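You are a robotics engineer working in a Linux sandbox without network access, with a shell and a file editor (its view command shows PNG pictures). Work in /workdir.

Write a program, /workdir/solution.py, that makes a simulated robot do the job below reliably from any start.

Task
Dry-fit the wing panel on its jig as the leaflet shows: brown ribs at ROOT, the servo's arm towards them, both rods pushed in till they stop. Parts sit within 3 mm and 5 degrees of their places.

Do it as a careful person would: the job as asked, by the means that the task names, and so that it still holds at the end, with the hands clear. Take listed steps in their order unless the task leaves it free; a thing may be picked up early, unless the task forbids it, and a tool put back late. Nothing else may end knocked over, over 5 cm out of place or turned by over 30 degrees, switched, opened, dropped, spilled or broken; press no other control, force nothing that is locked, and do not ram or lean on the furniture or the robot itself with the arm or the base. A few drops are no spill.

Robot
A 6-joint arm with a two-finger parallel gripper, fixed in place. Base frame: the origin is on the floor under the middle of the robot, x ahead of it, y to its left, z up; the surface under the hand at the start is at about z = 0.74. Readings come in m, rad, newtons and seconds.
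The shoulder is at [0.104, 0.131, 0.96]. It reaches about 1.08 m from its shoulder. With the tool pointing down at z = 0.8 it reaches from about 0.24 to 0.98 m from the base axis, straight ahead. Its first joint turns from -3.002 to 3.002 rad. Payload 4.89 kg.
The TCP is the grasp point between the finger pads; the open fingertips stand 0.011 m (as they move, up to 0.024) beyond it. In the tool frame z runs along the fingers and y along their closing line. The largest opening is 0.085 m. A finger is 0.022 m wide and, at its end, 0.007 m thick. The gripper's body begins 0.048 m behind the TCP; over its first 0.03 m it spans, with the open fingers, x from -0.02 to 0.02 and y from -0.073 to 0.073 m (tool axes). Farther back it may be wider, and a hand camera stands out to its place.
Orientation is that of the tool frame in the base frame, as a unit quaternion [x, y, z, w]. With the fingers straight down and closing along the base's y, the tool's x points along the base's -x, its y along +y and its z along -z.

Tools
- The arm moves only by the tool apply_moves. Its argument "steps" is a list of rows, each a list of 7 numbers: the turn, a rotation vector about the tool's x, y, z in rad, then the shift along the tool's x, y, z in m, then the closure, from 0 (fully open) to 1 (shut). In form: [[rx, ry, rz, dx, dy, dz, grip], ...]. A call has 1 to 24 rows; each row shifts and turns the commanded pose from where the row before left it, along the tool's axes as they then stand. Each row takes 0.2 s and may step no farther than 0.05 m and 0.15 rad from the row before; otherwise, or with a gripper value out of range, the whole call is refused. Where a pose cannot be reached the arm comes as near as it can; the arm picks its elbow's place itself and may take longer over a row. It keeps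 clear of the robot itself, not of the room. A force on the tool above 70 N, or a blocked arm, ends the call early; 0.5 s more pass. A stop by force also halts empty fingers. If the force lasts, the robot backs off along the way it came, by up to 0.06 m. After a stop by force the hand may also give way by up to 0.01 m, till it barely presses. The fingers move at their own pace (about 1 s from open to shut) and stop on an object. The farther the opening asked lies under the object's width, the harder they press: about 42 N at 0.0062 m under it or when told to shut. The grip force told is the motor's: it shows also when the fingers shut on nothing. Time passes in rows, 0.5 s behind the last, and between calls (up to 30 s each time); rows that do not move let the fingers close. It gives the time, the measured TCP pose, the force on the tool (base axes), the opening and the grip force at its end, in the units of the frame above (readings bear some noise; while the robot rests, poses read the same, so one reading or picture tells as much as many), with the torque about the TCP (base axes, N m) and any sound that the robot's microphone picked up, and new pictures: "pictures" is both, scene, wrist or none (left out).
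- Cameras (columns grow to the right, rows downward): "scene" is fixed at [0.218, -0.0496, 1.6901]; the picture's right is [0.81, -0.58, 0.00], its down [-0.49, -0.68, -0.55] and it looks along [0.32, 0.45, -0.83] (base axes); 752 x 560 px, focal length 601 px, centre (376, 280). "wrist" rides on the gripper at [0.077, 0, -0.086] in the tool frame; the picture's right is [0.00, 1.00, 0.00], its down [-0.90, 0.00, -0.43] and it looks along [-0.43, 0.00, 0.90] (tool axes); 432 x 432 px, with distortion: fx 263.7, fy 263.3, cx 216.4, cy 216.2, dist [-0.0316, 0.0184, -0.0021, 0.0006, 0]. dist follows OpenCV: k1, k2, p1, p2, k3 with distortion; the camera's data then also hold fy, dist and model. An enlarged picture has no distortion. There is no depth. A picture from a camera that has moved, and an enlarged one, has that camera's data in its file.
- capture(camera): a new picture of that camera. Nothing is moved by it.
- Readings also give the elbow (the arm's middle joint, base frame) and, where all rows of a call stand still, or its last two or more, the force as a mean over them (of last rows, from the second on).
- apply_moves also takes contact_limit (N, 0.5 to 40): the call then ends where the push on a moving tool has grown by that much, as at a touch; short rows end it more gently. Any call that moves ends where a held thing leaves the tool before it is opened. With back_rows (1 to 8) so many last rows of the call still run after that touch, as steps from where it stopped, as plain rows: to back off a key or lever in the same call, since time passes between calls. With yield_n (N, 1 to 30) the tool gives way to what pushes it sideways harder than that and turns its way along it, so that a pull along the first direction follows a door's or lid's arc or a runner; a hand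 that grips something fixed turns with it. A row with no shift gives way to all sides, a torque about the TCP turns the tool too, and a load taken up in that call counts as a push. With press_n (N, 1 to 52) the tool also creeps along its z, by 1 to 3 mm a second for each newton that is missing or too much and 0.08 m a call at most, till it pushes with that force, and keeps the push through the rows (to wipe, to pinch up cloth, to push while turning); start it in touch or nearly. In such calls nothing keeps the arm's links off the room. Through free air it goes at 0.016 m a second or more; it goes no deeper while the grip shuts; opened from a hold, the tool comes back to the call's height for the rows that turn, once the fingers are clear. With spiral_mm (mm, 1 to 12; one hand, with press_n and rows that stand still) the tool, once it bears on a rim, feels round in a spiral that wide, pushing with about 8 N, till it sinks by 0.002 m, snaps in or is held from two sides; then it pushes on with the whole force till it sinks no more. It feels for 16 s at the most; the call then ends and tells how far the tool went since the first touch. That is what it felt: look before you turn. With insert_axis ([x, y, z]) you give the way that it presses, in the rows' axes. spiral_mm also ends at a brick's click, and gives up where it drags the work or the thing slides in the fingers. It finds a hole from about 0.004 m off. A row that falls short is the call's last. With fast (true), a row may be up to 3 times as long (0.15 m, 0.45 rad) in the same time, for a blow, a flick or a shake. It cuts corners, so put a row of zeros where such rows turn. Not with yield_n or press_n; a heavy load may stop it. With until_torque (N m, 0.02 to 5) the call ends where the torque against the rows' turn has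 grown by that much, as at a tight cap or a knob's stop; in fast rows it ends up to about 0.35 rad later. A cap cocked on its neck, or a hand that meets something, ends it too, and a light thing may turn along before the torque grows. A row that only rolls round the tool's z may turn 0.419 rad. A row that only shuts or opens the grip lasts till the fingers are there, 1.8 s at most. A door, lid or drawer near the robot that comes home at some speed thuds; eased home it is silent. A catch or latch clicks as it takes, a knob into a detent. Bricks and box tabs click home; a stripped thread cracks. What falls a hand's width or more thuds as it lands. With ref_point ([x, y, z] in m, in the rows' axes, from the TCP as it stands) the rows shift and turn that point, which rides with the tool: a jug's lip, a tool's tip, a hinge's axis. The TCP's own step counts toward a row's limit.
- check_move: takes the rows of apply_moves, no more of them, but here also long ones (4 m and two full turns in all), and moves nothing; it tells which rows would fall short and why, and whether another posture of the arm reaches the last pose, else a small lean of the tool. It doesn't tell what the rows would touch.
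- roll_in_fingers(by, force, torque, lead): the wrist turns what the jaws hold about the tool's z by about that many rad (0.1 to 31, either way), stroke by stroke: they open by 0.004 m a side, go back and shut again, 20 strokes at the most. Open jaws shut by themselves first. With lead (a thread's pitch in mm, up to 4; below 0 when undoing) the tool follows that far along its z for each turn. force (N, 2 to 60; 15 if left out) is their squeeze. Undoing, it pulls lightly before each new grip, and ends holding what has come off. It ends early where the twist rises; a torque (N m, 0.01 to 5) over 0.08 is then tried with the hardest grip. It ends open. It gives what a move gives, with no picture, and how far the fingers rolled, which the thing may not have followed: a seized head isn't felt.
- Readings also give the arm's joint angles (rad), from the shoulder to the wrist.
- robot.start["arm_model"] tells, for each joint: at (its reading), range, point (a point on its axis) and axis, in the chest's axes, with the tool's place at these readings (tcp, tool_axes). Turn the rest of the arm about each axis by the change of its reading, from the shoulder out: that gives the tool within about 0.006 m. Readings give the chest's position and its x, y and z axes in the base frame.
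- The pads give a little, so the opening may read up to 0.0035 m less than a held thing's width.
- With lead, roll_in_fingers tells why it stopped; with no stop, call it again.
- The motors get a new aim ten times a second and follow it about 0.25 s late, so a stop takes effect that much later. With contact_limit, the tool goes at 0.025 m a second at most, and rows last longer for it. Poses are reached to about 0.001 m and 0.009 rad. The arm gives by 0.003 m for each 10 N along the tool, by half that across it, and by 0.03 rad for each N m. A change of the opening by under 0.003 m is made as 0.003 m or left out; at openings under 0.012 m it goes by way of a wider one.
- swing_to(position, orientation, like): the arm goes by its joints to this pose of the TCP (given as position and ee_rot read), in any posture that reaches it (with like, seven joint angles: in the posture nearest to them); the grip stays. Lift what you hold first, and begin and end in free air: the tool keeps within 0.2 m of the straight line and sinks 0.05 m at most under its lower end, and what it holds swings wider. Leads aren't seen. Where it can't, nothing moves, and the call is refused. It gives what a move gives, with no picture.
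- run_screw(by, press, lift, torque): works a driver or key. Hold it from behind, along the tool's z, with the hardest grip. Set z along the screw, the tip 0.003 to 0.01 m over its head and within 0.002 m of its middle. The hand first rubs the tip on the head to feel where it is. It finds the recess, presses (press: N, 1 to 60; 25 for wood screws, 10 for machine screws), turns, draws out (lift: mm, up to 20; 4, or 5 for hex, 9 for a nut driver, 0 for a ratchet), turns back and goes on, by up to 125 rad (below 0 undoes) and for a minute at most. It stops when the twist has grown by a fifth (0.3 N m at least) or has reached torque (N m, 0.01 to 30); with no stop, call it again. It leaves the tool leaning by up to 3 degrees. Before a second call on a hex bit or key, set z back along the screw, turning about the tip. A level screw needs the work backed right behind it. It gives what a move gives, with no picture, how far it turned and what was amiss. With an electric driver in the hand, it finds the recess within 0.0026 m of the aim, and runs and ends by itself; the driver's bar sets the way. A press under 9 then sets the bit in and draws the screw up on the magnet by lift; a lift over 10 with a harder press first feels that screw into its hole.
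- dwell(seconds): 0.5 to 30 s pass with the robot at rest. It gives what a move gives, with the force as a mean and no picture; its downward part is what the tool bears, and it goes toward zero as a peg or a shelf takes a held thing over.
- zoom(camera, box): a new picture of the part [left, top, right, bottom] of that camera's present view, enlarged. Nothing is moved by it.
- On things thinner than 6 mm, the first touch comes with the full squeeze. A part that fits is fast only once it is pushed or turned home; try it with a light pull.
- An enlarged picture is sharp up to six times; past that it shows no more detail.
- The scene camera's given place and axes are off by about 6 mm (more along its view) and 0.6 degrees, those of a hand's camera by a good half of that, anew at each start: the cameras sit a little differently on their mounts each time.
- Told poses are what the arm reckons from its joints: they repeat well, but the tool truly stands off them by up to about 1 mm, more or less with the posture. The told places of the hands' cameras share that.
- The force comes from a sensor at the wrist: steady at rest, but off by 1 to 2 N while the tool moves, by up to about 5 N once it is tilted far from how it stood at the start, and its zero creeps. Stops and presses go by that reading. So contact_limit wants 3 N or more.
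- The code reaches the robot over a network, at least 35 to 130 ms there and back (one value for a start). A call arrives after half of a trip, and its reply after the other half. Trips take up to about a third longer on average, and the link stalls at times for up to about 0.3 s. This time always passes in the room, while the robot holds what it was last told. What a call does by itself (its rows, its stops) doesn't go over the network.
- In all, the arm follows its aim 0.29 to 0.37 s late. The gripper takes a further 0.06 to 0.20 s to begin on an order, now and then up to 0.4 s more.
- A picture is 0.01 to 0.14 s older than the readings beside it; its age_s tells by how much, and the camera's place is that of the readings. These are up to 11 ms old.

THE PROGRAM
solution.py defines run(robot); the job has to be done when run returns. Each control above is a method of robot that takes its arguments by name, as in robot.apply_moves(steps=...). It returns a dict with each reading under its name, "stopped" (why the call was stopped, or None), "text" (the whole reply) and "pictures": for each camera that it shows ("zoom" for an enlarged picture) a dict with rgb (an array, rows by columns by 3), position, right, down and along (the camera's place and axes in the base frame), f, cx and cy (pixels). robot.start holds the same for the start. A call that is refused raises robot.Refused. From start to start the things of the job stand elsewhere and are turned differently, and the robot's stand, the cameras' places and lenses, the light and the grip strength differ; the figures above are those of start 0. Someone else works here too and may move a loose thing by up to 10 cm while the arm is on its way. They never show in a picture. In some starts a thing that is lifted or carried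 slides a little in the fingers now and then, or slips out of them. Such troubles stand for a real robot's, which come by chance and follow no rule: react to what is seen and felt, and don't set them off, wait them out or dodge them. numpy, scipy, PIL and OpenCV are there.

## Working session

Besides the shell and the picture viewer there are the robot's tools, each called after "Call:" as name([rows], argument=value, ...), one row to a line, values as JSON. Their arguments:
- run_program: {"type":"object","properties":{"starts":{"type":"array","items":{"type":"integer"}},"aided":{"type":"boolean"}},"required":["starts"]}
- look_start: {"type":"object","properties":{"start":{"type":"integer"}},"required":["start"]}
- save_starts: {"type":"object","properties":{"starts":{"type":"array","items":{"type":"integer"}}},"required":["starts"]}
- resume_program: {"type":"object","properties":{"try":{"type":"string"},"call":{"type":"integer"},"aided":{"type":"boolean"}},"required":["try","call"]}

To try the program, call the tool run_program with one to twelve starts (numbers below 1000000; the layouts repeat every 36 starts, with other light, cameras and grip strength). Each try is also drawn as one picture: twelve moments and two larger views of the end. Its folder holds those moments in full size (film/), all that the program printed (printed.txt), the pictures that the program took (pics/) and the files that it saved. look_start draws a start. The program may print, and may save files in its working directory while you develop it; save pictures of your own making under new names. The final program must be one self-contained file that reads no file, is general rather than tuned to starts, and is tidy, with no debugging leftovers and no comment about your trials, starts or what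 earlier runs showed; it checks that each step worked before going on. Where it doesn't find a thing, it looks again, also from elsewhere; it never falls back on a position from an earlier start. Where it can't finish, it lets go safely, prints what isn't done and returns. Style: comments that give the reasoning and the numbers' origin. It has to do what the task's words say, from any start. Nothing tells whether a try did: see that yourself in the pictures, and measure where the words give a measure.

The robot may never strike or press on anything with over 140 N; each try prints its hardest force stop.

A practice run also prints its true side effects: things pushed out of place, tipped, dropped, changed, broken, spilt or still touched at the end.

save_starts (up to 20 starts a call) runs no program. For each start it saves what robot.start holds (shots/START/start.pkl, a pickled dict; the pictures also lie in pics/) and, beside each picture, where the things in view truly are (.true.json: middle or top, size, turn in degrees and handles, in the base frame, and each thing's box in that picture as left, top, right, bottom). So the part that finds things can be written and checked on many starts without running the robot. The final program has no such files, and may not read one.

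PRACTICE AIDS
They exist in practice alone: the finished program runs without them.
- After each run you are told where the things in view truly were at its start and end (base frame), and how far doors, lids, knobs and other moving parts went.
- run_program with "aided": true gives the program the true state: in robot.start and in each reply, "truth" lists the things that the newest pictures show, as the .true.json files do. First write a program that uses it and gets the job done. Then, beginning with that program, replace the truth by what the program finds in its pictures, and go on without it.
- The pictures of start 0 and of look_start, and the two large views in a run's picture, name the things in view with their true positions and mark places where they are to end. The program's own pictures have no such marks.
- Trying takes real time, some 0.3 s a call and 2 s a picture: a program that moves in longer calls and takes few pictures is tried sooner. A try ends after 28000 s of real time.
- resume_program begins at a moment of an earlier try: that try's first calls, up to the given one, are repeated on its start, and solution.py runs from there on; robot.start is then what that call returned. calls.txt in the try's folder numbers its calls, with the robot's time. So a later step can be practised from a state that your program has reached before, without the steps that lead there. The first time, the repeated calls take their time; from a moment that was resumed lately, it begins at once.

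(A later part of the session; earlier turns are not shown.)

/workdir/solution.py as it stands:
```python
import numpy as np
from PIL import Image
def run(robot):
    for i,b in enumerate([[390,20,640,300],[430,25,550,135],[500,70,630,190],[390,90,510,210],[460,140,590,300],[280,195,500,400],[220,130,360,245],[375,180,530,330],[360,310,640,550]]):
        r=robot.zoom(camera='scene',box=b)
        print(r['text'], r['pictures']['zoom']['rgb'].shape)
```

View /tmp/m0.png

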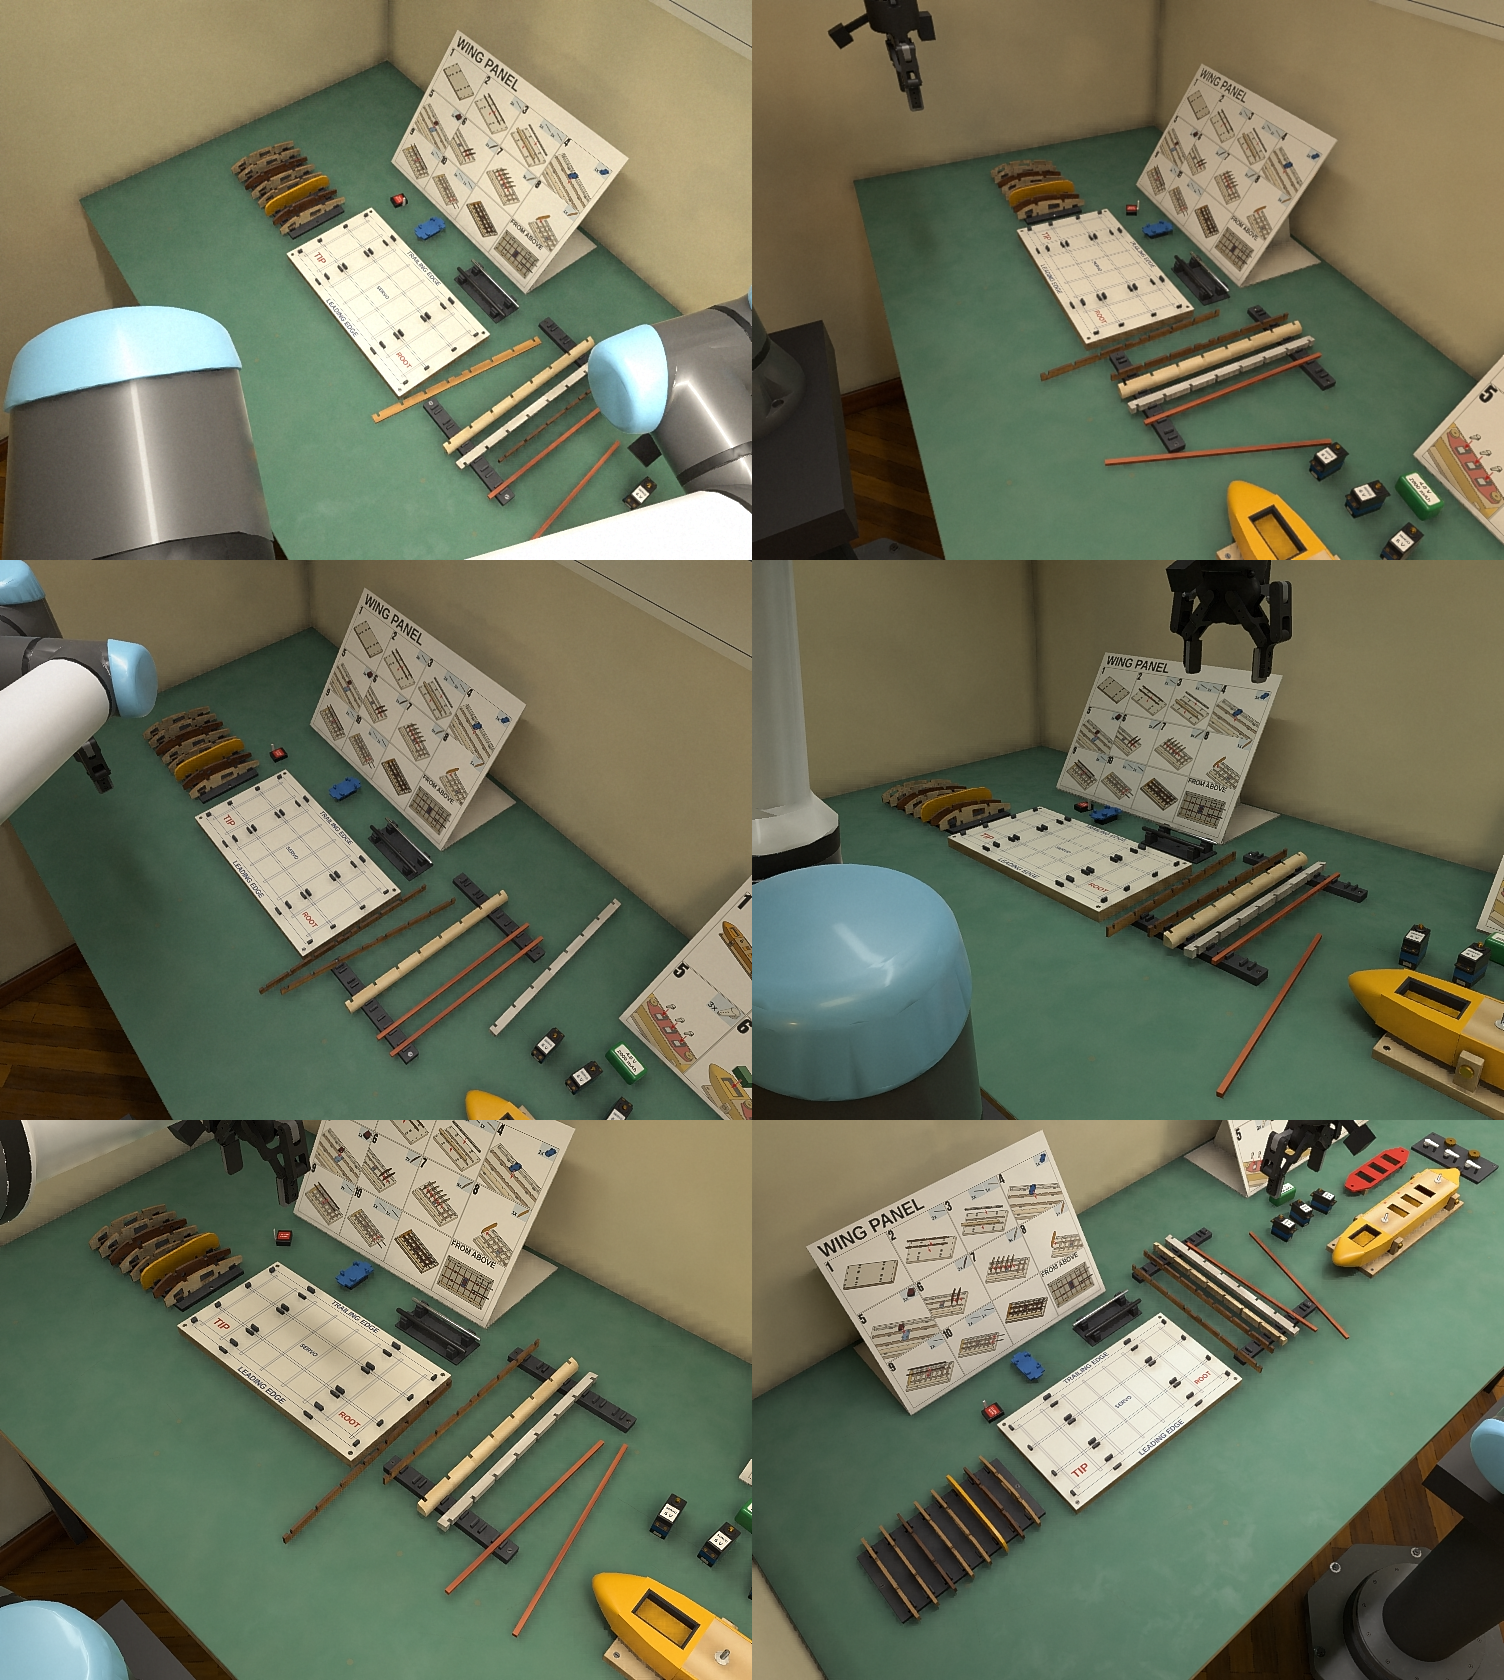

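View /workdir/runs/003_start0/pics/001_zoom.png

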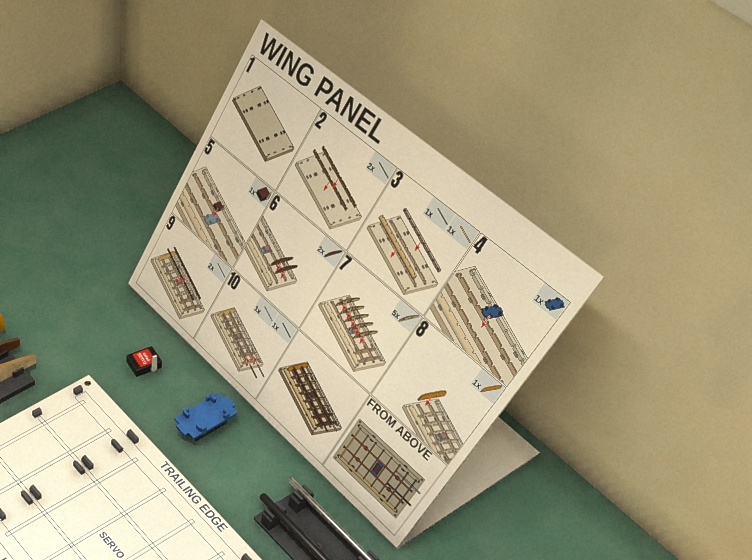

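View /workdir/runs/003_start0/pics/007_zoom.png

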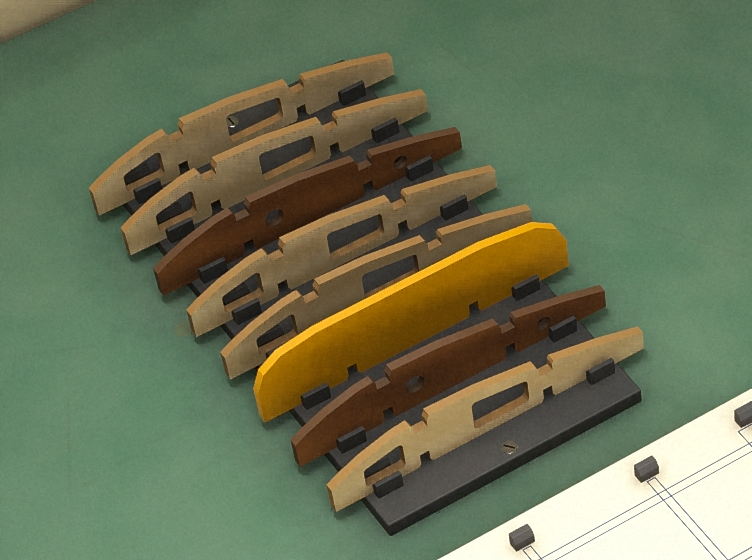

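View /workdir/runs/003_start0/pics/008_zoom.png

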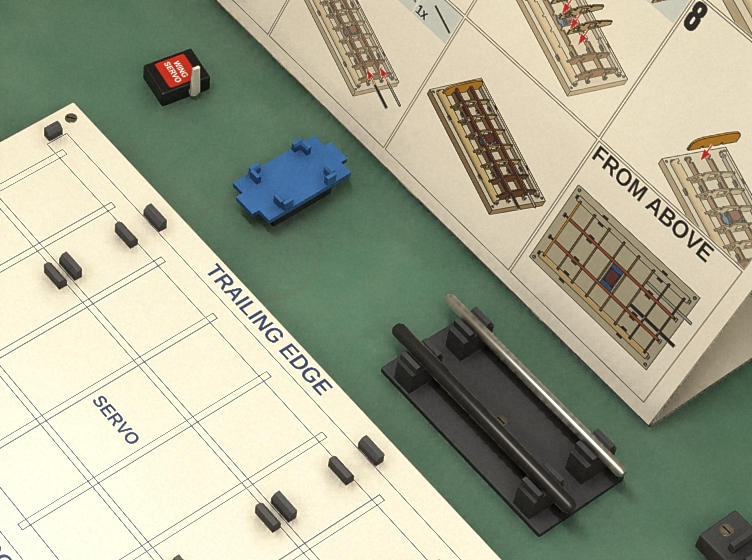

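View /workdir/runs/003_start0/film.png

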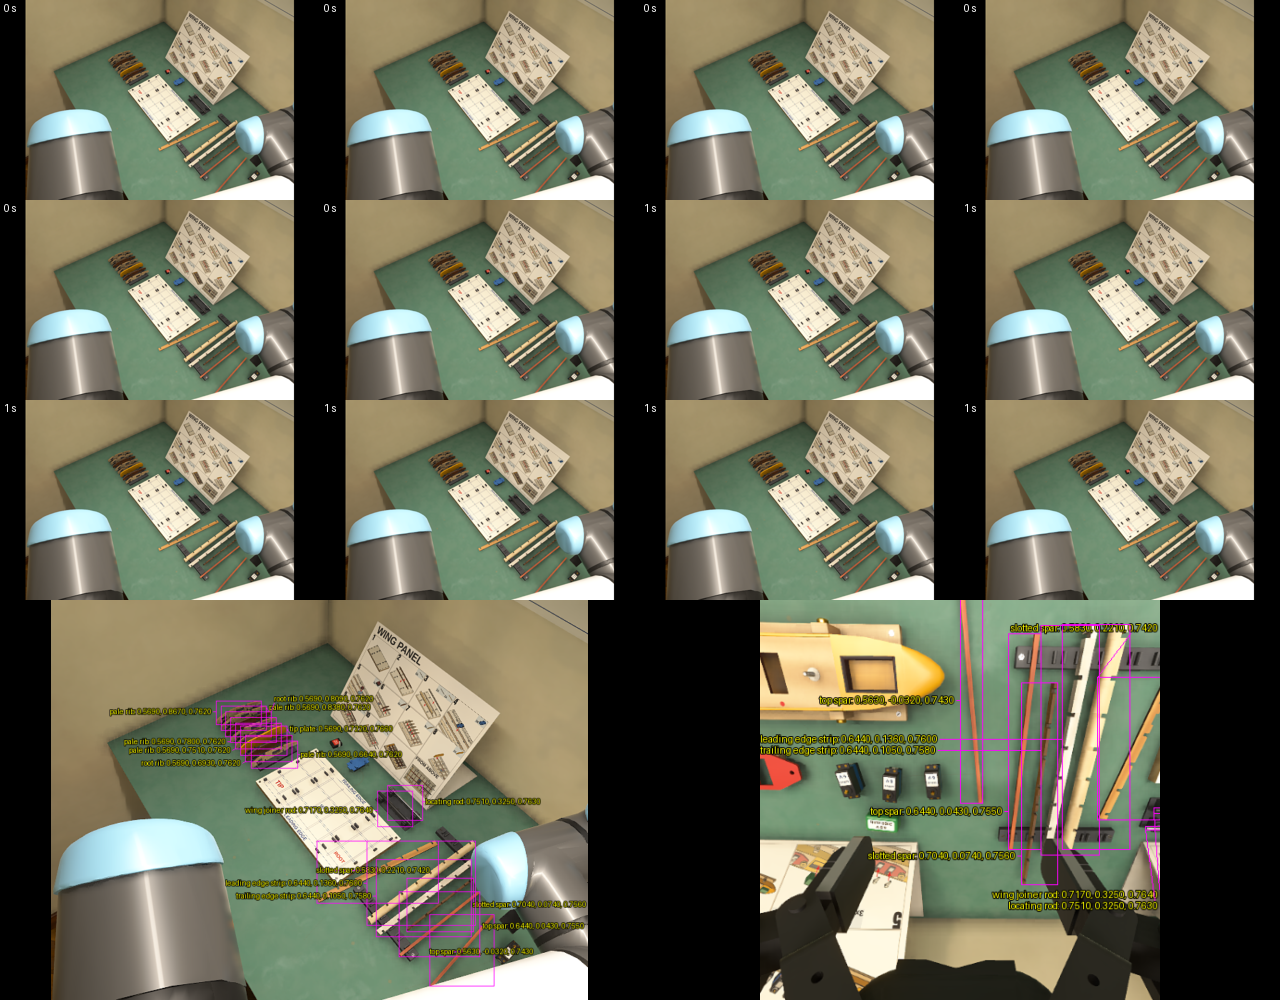

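```bash
mkdir -p /workdir/dev; cd /workdir; cat > dev/lib0.py <<'E'
import numpy as np, cv2, os, time, pickle
from scipy.spatial.transform import Rotation as Rot
np.set_printoptions(precision=4, suppress=True, linewidth=160)
DOWN=np.diag([-1.,1,-1])
def ori(yaw=0,pitch=0,roll=0):
    return Rot.from_euler('z',yaw,degrees=True).as_matrix()@Rot.from_euler('y',-pitch,degrees=True).as_matrix()@Rot.from_euler('x',roll,degrees=True).as_matrix()@DOWN
class Arm:
    def __init__(s,robot):
        s.r=robot; s.last=robot.start; s.g=0.0; s.sync()
    def sync(s):
        s.p=np.array(s.last['position']); s.R=Rot.from_quat(s.last['ee_rot']).as_matrix()
    def meas(s): return np.array(s.last['position']),Rot.from_quat(s.last['ee_rot']).as_matrix()
    def go(s,p=None,R=None,g=None,step=0.045,hold=0,sync=True,**kw):
        if sync: s.sync()
        p=s.p if p is None else np.array(p,float); R=s.R if R is None else R
        if g is not None: s.g=g
        rv=Rot.from_matrix(s.R.T@R).as_rotvec()
        n=max(1,int(np.ceil(max(np.linalg.norm(p-s.p)/step,np.linalg.norm(rv)/0.14))))
        rows=[];Rc=s.R
        for i in range(n):
            rows.append([*(rv/n),*(Rc.T@(p-s.p)/n),s.g]); Rc=Rc@Rot.from_rotvec(rv/n).as_matrix()
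        rows+= [[0,0,0,0,0,0,s.g]]*hold
        rows=[[float(v) for v in r] for r in rows]
        for i in range(0,len(rows),24):
            s.last=s.r.apply_moves(steps=rows[i:i+24],**kw)
            if s.last['stopped']: break
        s.p,s.R=p,R
        return s.last
    def rep(s,t=''):
        p,R=s.meas()
        print(t,'t',s.last['time_s'],'p',p,'dp mm',(p-s.p)*1e3,'dR mrad',Rot.from_matrix(R@s.R.T).as_rotvec()*1e3,'F',s.last['force'],'T',s.last['wrist_torque'],'gap',s.last['finger_gap'],s.last['grip_force'],s.last['stopped'])
    def cap(s,c='wrist'): return s.r.capture(camera=c)['pictures'][c]
    def zoom(s,box,c='wrist'): return s.r.zoom(camera=c,box=[float(b) for b in box])['pictures']['zoom']
def proj(c,P):
    d=np.asarray(P,float)-np.array(c['position']); z=d@np.array(c['along'])
    x=d@np.array(c['right'])/z;y=d@np.array(c['down'])/z
    if 'dist' in c and c['dist'] is not None:
        k1,k2,p1,p2,k3=c['dist'];r2=x*x+y*y;q=1+k1*r2+k2*r2*r2
        x,y=x*q+2*p1*x*y+p2*(r2+2*x*x),y*q+p1*(r2+2*y*y)+2*p2*x*y
    return np.stack([c['cx']+c['f']*x,c['cy']+c.get('fy',c['f'])*y],-1)
def ray(c,uv):
    uv=np.asarray(uv,float);x=(uv[...,0]-c['cx'])/c['f'];y=(uv[...,1]-c['cy'])/c.get('fy',c['f'])
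    if 'dist' in c and c['dist'] is not None:
        k1,k2,p1,p2,k3=c['dist'];x0,y0=x,y
        for _ in range(6):
            r2=x*x+y*y;q=1+k1*r2+k2*r2*r2
            x,y=(x0-2*p1*x*y-p2*(r2+2*x*x))/q,(y0-p1*(r2+2*y*y)-2*p2*x*y)/q
    return x[...,None]*np.array(c['right'])+y[...,None]*np.array(c['down'])+np.array(c['along'])
def onz(c,uv,z,ax=2):
    d=ray(c,uv);o=np.array(c['position']);return o+d*((z-o[ax])/d[...,ax])[...,None]
E
cat dev/lib0.py > solution.py; cat >> solution.py <<'E'
def run(robot):
    a=Arm(robot); t=time.time()
    print(os.getcwd())
    a.go([0.6,0.5,1.08],ori(0,0)); a.rep(); print(a.last['text'])
    a.go([0.62,0.5,1.05],ori(0,55)); a.rep()
    a.cap()
    for b in [[60,0,372,312]]: a.zoom(b)
    print(time.time()-t)
    a.go([0.6,0.5,1.05],ori(0,-20)); a.rep()
    a.cap()
    a.go([0.6,0.2,1.05],ori(0,-20)); a.rep()
    a.cap()
    a.go([0.6,0.7,1.05],ori(0,-20)); a.rep()
    a.cap()
    print(time.time()-t)
    for i in range(3):
        a.last=robot.apply_moves(steps=[[0,0,0,0,0,0,0]]); a.rep()
    for g in [0.2,0.4,0.6,0.7,0.8,0.85,0.9,0.95,1.0]:
        a.last=robot.apply_moves(steps=[[0,0,0,0,0,0,g]]); a.rep(str(g))
    a.cap()
    print(time.time()-t)
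E
```

```text
(no output)
```

Call:
run_program(starts=[0])

```text
start 0: the program ran to its end; ended at 28 s after 23 calls; force stops 0; side effects: none; picture: runs/004_start0/film.png
truly, at the start (base frame, m): tip plate middle [0.569, 0.722, 0.766], turned -90.0 degrees; pale rib middle [0.569, 0.867, 0.762], turned -90.0 degrees; pale rib middle [0.569, 0.838, 0.762], turned -90.0 degrees; pale rib middle [0.569, 0.78, 0.762], turned -90.0 degrees; pale rib middle [0.569, 0.751, 0.762], turned -90.0 degrees; pale rib middle [0.569, 0.664, 0.762], turned -90.0 degrees; root rib middle [0.569, 0.809, 0.762], turned -90.0 degrees; root rib middle [0.569, 0.693, 0.762], turned -90.0 degrees; slotted spar middle [0.583, 0.221, 0.742], turned -9.0 degrees; slotted spar middle [0.704, 0.074, 0.756], turned -1.0 degrees; leading edge strip middle [0.644, 0.136, 0.76], turned 0.0 degrees; trailing edge strip middle [0.644, 0.105, 0.758], turned 0.0 degrees; top spar middle [0.563, -0.032, 0.743], turned -173.0 degrees; top spar middle [0.644, 0.043, 0.755], turned 0.0 degrees; wing joiner rod middle [0.717, 0.325, 0.764], turned -90.0 degrees; locating rod middle [0.751, 0.325, 0.763], turned -90.0 degrees
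truly, at the end (base frame, m): tip plate middle [0.569, 0.722, 0.766], turned -90.0 degrees; pale rib middle [0.569, 0.867, 0.762], turned -90.0 degrees; pale rib middle [0.569, 0.838, 0.762], turned -90.0 degrees; pale rib middle [0.569, 0.78, 0.762], turned -90.0 degrees; pale rib middle [0.569, 0.751, 0.762], turned -90.0 degrees; pale rib middle [0.569, 0.664, 0.762], turned -90.0 degrees; root rib middle [0.569, 0.809, 0.762], turned -90.0 degrees; root rib middle [0.569, 0.693, 0.762], turned -90.0 degrees; slotted spar middle [0.583, 0.221, 0.742], turned -9.0 degrees; slotted spar middle [0.704, 0.074, 0.756], turned -1.0 degrees; leading edge strip middle [0.644, 0.136, 0.76], turned 0.0 degrees; trailing edge strip middle [0.644, 0.105, 0.758], turned 0.0 degrees; top spar middle [0.563, -0.032, 0.743], turned -173.0 degrees; top spar middle [0.644, 0.043, 0.755], turned 0.0 degrees; wing joiner rod middle [0.717, 0.325, 0.764], turned -90.0 degrees; locating rod middle [0.751, 0.325, 0.763], turned -90.0 degrees
, -0.2] T [0.05, 0.25, 0.16] gap 0.0852 0.0 None
4.3650219440460205
 t 8.4 p [0.5999 0.4993 1.0504] dp mm [-0.1 -0.7  0.4] dR mrad [ 3.2461 -7.2554 -4.6359] F [-1.1, 0.3, -0.2] T [-0.07, -0.15, 0.02] gap 0.0852 0.1 None
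 t 10.6 p [0.6    0.1995 1.0504] dp mm [ 0.  -0.5  0.4] dR mrad [ 1.2745  2.5947 -4.2847] F [-0.8, 0.6, -0.7] T [-0.1, -0.06, 0.02] gap 0.0852 0.0 None
 t 13.5 p [0.5974 0.577  1.0472] dp mm [  -2.6 -123.    -2.8] dR mrad [-0.9273  2.5947  6.2535] F [-0.9, -0.1, -0.3] T [0.0, -0.11, -0.01] gap 0.0852 0.0 None
10.781088590621948
 t 14.4 p [0.5975 0.5774 1.0475] dp mm [  -2.5 -122.6   -2.5] dR mrad [ 0.6945 -1.3433  3.9389] F [-0.9, 0.0, -0.8] T [-0.02, -0.09, 0.0] gap 0.0852 0.0 None
 t 15.4 p [0.5975 0.5774 1.0475] dp mm [  -2.5 -122.6   -2.5] dR mrad [ 0.6945 -1.3433  3.9389] F [-0.9, 0.1, -0.4] T [-0.03, -0.11, 0.0] gap 0.0852 0.1 None
 t 16.3 p [0.5975 0.5774 1.0475] dp mm [  -2.5 -122.6   -2.5] dR mrad [ 1.0418 -1.3433  5.9084] F [-0.7, 0.2, -0.7] T [-0.05, -0.06, 0.01] gap 0.0852 0.1 None
0.2 t 17.6 p [0.5975 0.5774 1.0475] dp mm [  -2.5 -122.6   -2.5] dR mrad [ 1.0418 -1.3433  5.9084] F [-0.7, 0.1, -0.4] T [-0.03, -0.09, 0.0] gap 0.0683 0.1 None
0.4 t 18.9 p [0.5975 0.5774 1.0475] dp mm [  -2.5 -122.6   -2.5] dR mrad [ 1.0418 -1.3433  5.9084] F [-0.8, 0.2, -0.7] T [-0.04, -0.07, 0.0] gap 0.0512 0.0 None
0.6 t 20.3 p [0.5975 0.5774 1.0475] dp mm [  -2.5 -122.6   -2.5] dR mrad [ 1.0418 -1.3433  5.9084] F [-0.8, 0.2, -0.7] T [-0.04, -0.08, 0.0] gap 0.0343 0.1 None
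0.7 t 21.6 p [0.5975 0.5774 1.0475] dp mm [  -2.5 -122.6   -2.5] dR mrad [ 1.0418 -1.3433  5.9084] F [-0.7, -0.2, -0.8] T [0.02, -0.07, -0.01] gap 0.0252 0.0 None
0.8 t 22.7 p [0.5975 0.5774 1.0475] dp mm [  -2.5 -122.6   -2.5] dR mrad [ 1.0418 -1.3433  5.9084] F [-0.7, 0.3, -0.7] T [-0.06, -0.07, 0.01] gap 0.0172 0.0 None
0.85 t 23.8 p [0.5975 0.5774 1.0475] dp mm [  -2.5 -122.6   -2.5] dR mrad [ 1.0418 -1.3433  5.9084] F [-1.1, -0.2, -0.4] T [0.02, -0.14, -0.01] gap 0.0133 0.1 None
0.9 t 24.9 p [0.5975 0.5774 1.0475] dp mm [  -2.5 -122.6   -2.5] dR mrad [ 0.6945 -1.3433  3.9389] F [-0.6, 0.4, -0.6] T [-0.07, -0.06, 0.02] gap 0.0083 0.1 None
0.95 t 26.2 p [0.5975 0.5774 1.0475] dp mm [  -2.5 -122.6   -2.5] dR mrad [ 1.0418 -1.3433  5.9084] F [-0.9, 0.1, -0.5] T [-0.03, -0.1, 0.0] gap 0.0032 0.1 None
1.0 t 27.8 p [0.5975 0.5774 1.0475] dp mm [  -2.5 -122.6   -2.5] dR mrad [ 0.6945 -1.3433  3.9389] F [-0.7, -0.1, -0.5] T [-0.01, -0.08, -0.01] gap 0.0 34.2 None
19.64505362510681
```

```bash
cd /workdir; d=$(ls -d runs/* | tail -1); cat $d/printed.txt; ls $d/pics; cat $d/pics/*zoom.json
```

```text
/workdir/runs/004_start0
 t 3.3 p [0.6004 0.5005 1.0791] dp mm [ 0.4  0.5 -0.9] dR mrad [-2. -2.  4.] F [-0.1, -0.2, -0.1] T [0.01, -0.01, -0.01] gap 0.0852 0.0 None
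time_s: 3.3
position: [0.6004, 0.5005, 1.0791]
ee_rot: [-0.002, 1.0, -0.001, 0.001]
force: [-0.1, -0.2, -0.1]
wrist_torque: [0.01, -0.01, -0.01]
finger_gap: 0.0852
grip_force: 0.0
joint angles: [0.565, 0.578, 0.0, 0.979, 1.557, 1.574, 0.562]
elbow: [0.252, 0.1299, 1.3159]
joints allow a turn about the tool's z of: [2.443, -3.491]
chest position: [0.0001, 0.0001, 0.96]
chest axes: [[1.0, 0.0001, 0.0], [-0.0001, 1.0, 0.0], [0.0, 0.0, 1.0]]
 t 5.4 p [0.6202 0.4997 1.0501] dp mm [ 0.2 -0.3  0.1] dR mrad [ 0.923   6.7097 -1.7731] F [3.6, -1.2, -0.2] T [0.05, 0.25, 0.16] gap 0.0852 0.0 None
4.3650219440460205
 t 8.4 p [0.5999 0.4993 1.0504] dp mm [-0.1 -0.7  0.4] dR mrad [ 3.2461 -7.2554 -4.6359] F [-1.1, 0.3, -0.2] T [-0.07, -0.15, 0.02] gap 0.0852 0.1 None
 t 10.6 p [0.6    0.1995 1.0504] dp mm [ 0.  -0.5  0.4] dR mrad [ 1.2745  2.5947 -4.2847] F [-0.8, 0.6, -0.7] T [-0.1, -0.06, 0.02] gap 0.0852 0.0 None
 t 13.5 p [0.5974 0.577  1.0472] dp mm [  -2.6 -123.    -2.8] dR mrad [-0.9273  2.5947  6.2535] F [-0.9, -0.1, -0.3] T [0.0, -0.11, -0.01] gap 0.0852 0.0 None
10.781088590621948
 t 14.4 p [0.5975 0.5774 1.0475] dp mm [  -2.5 -122.6   -2.5] dR mrad [ 0.6945 -1.3433  3.9389] F [-0.9, 0.0, -0.8] T [-0.02, -0.09, 0.0] gap 0.0852 0.0 None
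 t 15.4 p [0.5975 0.5774 1.0475] dp mm [  -2.5 -122.6   -2.5] dR mrad [ 0.6945 -1.3433  3.9389] F [-0.9, 0.1, -0.4] T [-0.03, -0.11, 0.0] gap 0.0852 0.1 None
 t 16.3 p [0.5975 0.5774 1.0475] dp mm [  -2.5 -122.6   -2.5] dR mrad [ 1.0418 -1.3433  5.9084] F [-0.7, 0.2, -0.7] T [-0.05, -0.06, 0.01] gap 0.0852 0.1 None
0.2 t 17.6 p [0.5975 0.5774 1.0475] dp mm [  -2.5 -122.6   -2.5] dR mrad [ 1.0418 -1.3433  5.9084] F [-0.7, 0.1, -0.4] T [-0.03, -0.09, 0.0] gap 0.0683 0.1 None
0.4 t 18.9 p [0.5975 0.5774 1.0475] dp mm [  -2.5 -122.6   -2.5] dR mrad [ 1.0418 -1.3433  5.9084] F [-0.8, 0.2, -0.7] T [-0.04, -0.07, 0.0] gap 0.0512 0.0 None
0.6 t 20.3 p [0.5975 0.5774 1.0475] dp mm [  -2.5 -122.6   -2.5] dR mrad [ 1.0418 -1.3433  5.9084] F [-0.8, 0.2, -0.7] T [-0.04, -0.08, 0.0] gap 0.0343 0.1 None
0.7 t 21.6 p [0.5975 0.5774 1.0475] dp mm [  -2.5 -122.6   -2.5] dR mrad [ 1.0418 -1.3433  5.9084] F [-0.7, -0.2, -0.8] T [0.02, -0.07, -0.01] gap 0.0252 0.0 None
0.8 t 22.7 p [0.5975 0.5774 1.0475] dp mm [  -2.5 -122.6   -2.5] dR mrad [ 1.0418 -1.3433  5.9084] F [-0.7, 0.3, -0.7] T [-0.06, -0.07, 0.01] gap 0.0172 0.0 None
0.85 t 23.8 p [0.5975 0.5774 1.0475] dp mm [  -2.5 -122.6   -2.5] dR mrad [ 1.0418 -1.3433  5.9084] F [-1.1, -0.2, -0.4] T [0.02, -0.14, -0.01] gap 0.0133 0.1 None
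0.9 t 24.9 p [0.5975 0.5774 1.0475] dp mm [  -2.5 -122.6   -2.5] dR mrad [ 0.6945 -1.3433  3.9389] F [-0.6, 0.4, -0.6] T [-0.07, -0.06, 0.02] gap 0.0083 0.1 None
0.95 t 26.2 p [0.5975 0.5774 1.0475] dp mm [  -2.5 -122.6   -2.5] dR mrad [ 1.0418 -1.3433  5.9084] F [-0.9, 0.1, -0.5] T [-0.03, -0.1, 0.0] gap 0.0032 0.1 None
1.0 t 27.8 p [0.5975 0.5774 1.0475] dp mm [  -2.5 -122.6   -2.5] dR mrad [ 0.6945 -1.3433  3.9389] F [-0.7, -0.1, -0.5] T [-0.01, -0.08, -0.01] gap 0.0 34.2 None
19.64505362510681
000_scene.json
000_scene.png
000_wrist.json
000_wrist.png
004_wrist.json
004_wrist.png
005_zoom.json
005_zoom.png
007_wrist.json
007_wrist.png
010_wrist.json
010_wrist.png
012_wrist.json
012_wrist.png
028_wrist.json
028_wrist.png
{"position": [0.5049, 0.4993, 1.0372], "right": [0.001, 1.0, 0.0009], "down": [0.1706, -0.0012, 0.9854], "along": [0.9854, -0.0008, -0.1706], "f": 360.4, "cx": 216.8, "cy": 298.4, "age_s": 0.016}
```

```bash
cd /workdir; cat > dev/mont.py <<'E'
import sys,glob
from PIL import Image
# usage: mont.py out cols size files...
out,cols,size=sys.argv[1],int(sys.argv[2]),int(sys.argv[3]);fs=sys.argv[4:]
ims=[Image.open(f).convert('RGB') for f in fs]
ims=[im.resize((size,int(size*im.height/im.width)),Image.LANCZOS) if size else im for im in ims]
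w=max(i.width for i in ims);h=max(i.height for i in ims)
M=Image.new('RGB',(w*cols,h*((len(ims)+cols-1)//cols)))
for k,im in enumerate(ims): M.paste(im,(k%cols*w,k//cols*h))
M.save(out)
E
d=runs/004_start0/pics; python3 dev/mont.py /tmp/a.png 3 0 $d/004_wrist.png $d/005_zoom.png $d/007_wrist.png $d/010_wrist.png $d/012_wrist.png $d/028_wrist.png; cat runs/004_start0/calls.txt | head -30
```

```text
1 3.3 s apply_moves
2 5.4 s apply_moves
3 5.5 s capture
4 5.6 s zoom
5 8.4 s apply_moves
6 8.4 s capture
7 10.6 s apply_moves
8 10.6 s capture
9 13.5 s apply_moves
10 13.5 s capture
11 14.4 s apply_moves
12 15.4 s apply_moves
13 16.3 s apply_moves
14 17.6 s apply_moves
15 18.9 s apply_moves
16 20.3 s apply_moves
17 21.6 s apply_moves
18 22.7 s apply_moves
19 23.8 s apply_moves
20 24.9 s apply_moves
21 26.2 s apply_moves
22 27.8 s apply_moves
23 27.9 s capture
```

View /tmp/a.png

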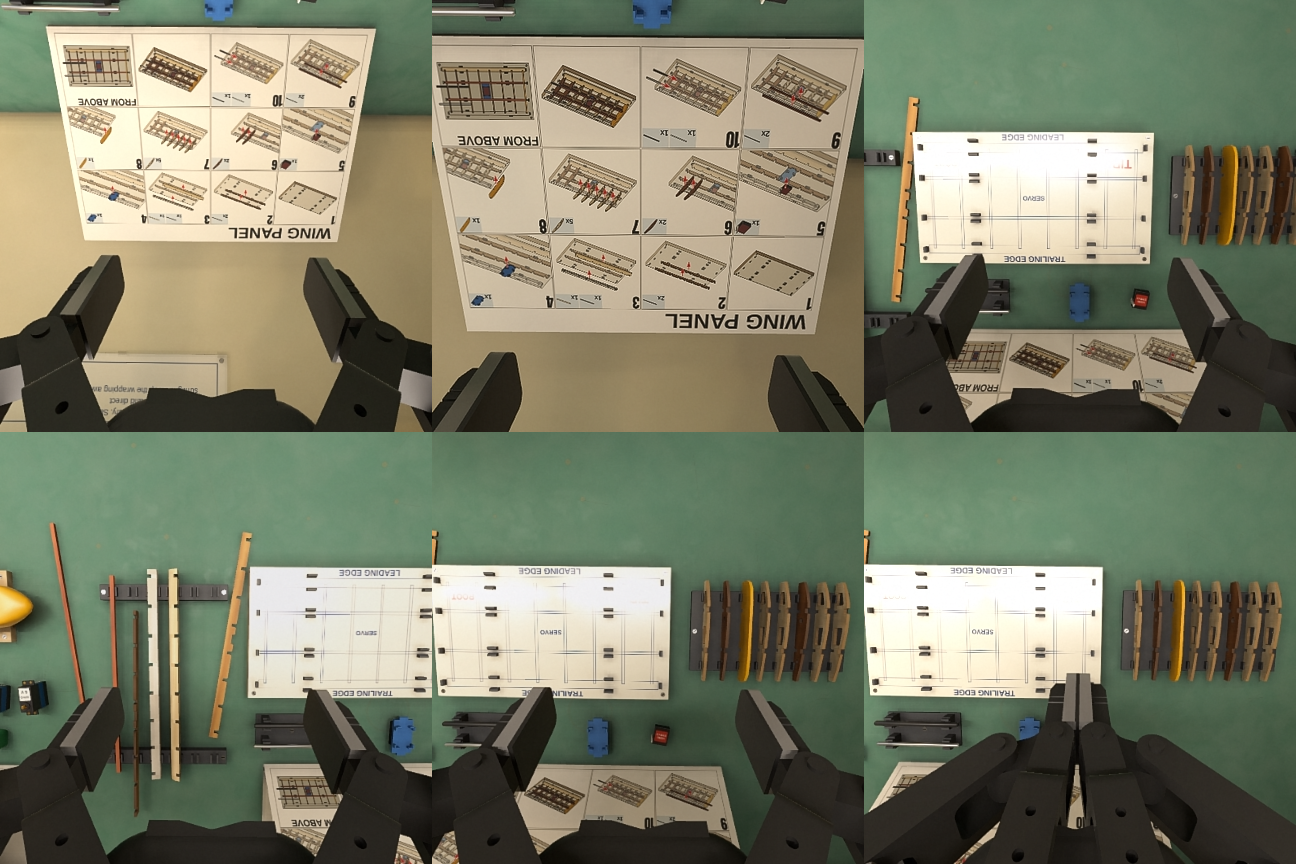

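```bash
cd /workdir; cat dev/lib0.py > solution.py; cat >> solution.py <<'E'
def run(robot):
    a=Arm(robot); t=time.time()
    a.go([0.6,0.5,1.08],ori(0,0))
    a.go([0.62,0.5,1.05],ori(0,55))
    a.zoom([70,330,230,430])
    for cy in [62,135,200]:
        for cx in [[102,176,250,325],[108,177,247,316],[113,178,243,308]][[62,135,200].index(cy)]:
            w={62:45,135:41,200:38}[cy]
            a.zoom([cx-w,cy-w+8,cx+w,cy+w+8])
    a.go([0.6,0.4,1.1],ori(0,85))
    a.cap()
E
```

```text
(no output)
```

Call:
run_program(starts=[0])

```text
start 0: the program ran to its end; ended at 10 s after 17 calls; force stops 0; side effects: none; picture: runs/005_start0/film.png
truly, at the start (base frame, m): tip plate middle [0.569, 0.722, 0.766], turned -90.0 degrees; pale rib middle [0.569, 0.867, 0.762], turned -90.0 degrees; pale rib middle [0.569, 0.838, 0.762], turned -90.0 degrees; pale rib middle [0.569, 0.78, 0.762], turned -90.0 degrees; pale rib middle [0.569, 0.751, 0.762], turned -90.0 degrees; pale rib middle [0.569, 0.664, 0.762], turned -90.0 degrees; root rib middle [0.569, 0.809, 0.762], turned -90.0 degrees; root rib middle [0.569, 0.693, 0.762], turned -90.0 degrees; slotted spar middle [0.583, 0.221, 0.742], turned -9.0 degrees; slotted spar middle [0.704, 0.074, 0.756], turned -1.0 degrees; leading edge strip middle [0.644, 0.136, 0.76], turned 0.0 degrees; trailing edge strip middle [0.644, 0.105, 0.758], turned 0.0 degrees; top spar middle [0.563, -0.032, 0.743], turned -173.0 degrees; top spar middle [0.644, 0.043, 0.755], turned 0.0 degrees; wing joiner rod middle [0.717, 0.325, 0.764], turned -90.0 degrees; locating rod middle [0.751, 0.325, 0.763], turned -90.0 degrees
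truly, at the end (base frame, m): pale rib middle [0.569, 0.867, 0.762], turned -90.0 degrees; pale rib middle [0.569, 0.838, 0.762], turned -90.0 degrees; pale rib middle [0.569, 0.78, 0.762], turned -90.0 degrees; pale rib middle [0.569, 0.751, 0.762], turned -90.0 degrees; root rib middle [0.569, 0.809, 0.762], turned -90.0 degrees; slotted spar middle [0.583, 0.221, 0.742], turned -9.0 degrees; slotted spar middle [0.704, 0.074, 0.756], turned -1.0 degrees; leading edge strip middle [0.644, 0.136, 0.76], turned 0.0 degrees; trailing edge strip middle [0.644, 0.105, 0.758], turned 0.0 degrees; top spar middle [0.563, -0.032, 0.743], turned -173.0 degrees; top spar middle [0.644, 0.043, 0.755], turned 0.0 degrees; wing joiner rod middle [0.717, 0.325, 0.764], turned -90.0 degrees; locating rod middle [0.751, 0.325, 0.763], turned -90.0 degrees; servo mount middle [0.739, 0.5, 0.758], turned -90.0 degrees; wing leaflet middle [0.888, 0.49, 0.873], turned -90.0 degrees
```

```bash
cd /workdir; d=$(ls -d runs/* | tail -1); python3 - <<E
from PIL import Image
import glob
fs=sorted(glob.glob('$d/pics/*zoom.png'))
ims=[Image.open(f).rotate(180) for f in fs[1:]][::-1]
for k in range(2):
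    M=Image.new('RGB',(560*3,560*2))
    for i,im in enumerate(ims[k*6:k*6+6]): M.paste(im.resize((560,560),Image.LANCZOS),(i%3*560,i//3*560))
    M.save(f'/tmp/l{k}.png')
M=Image.new('RGB',(864,432));M.paste(Image.open(fs[0]).rotate(180),(0,0));M.paste(Image.open(sorted(glob.glob('$d/pics/*wrist.png'))[-1]).rotate(180),(432,0));M.save('/tmp/a.png')
E
```

```text
(no output)
```

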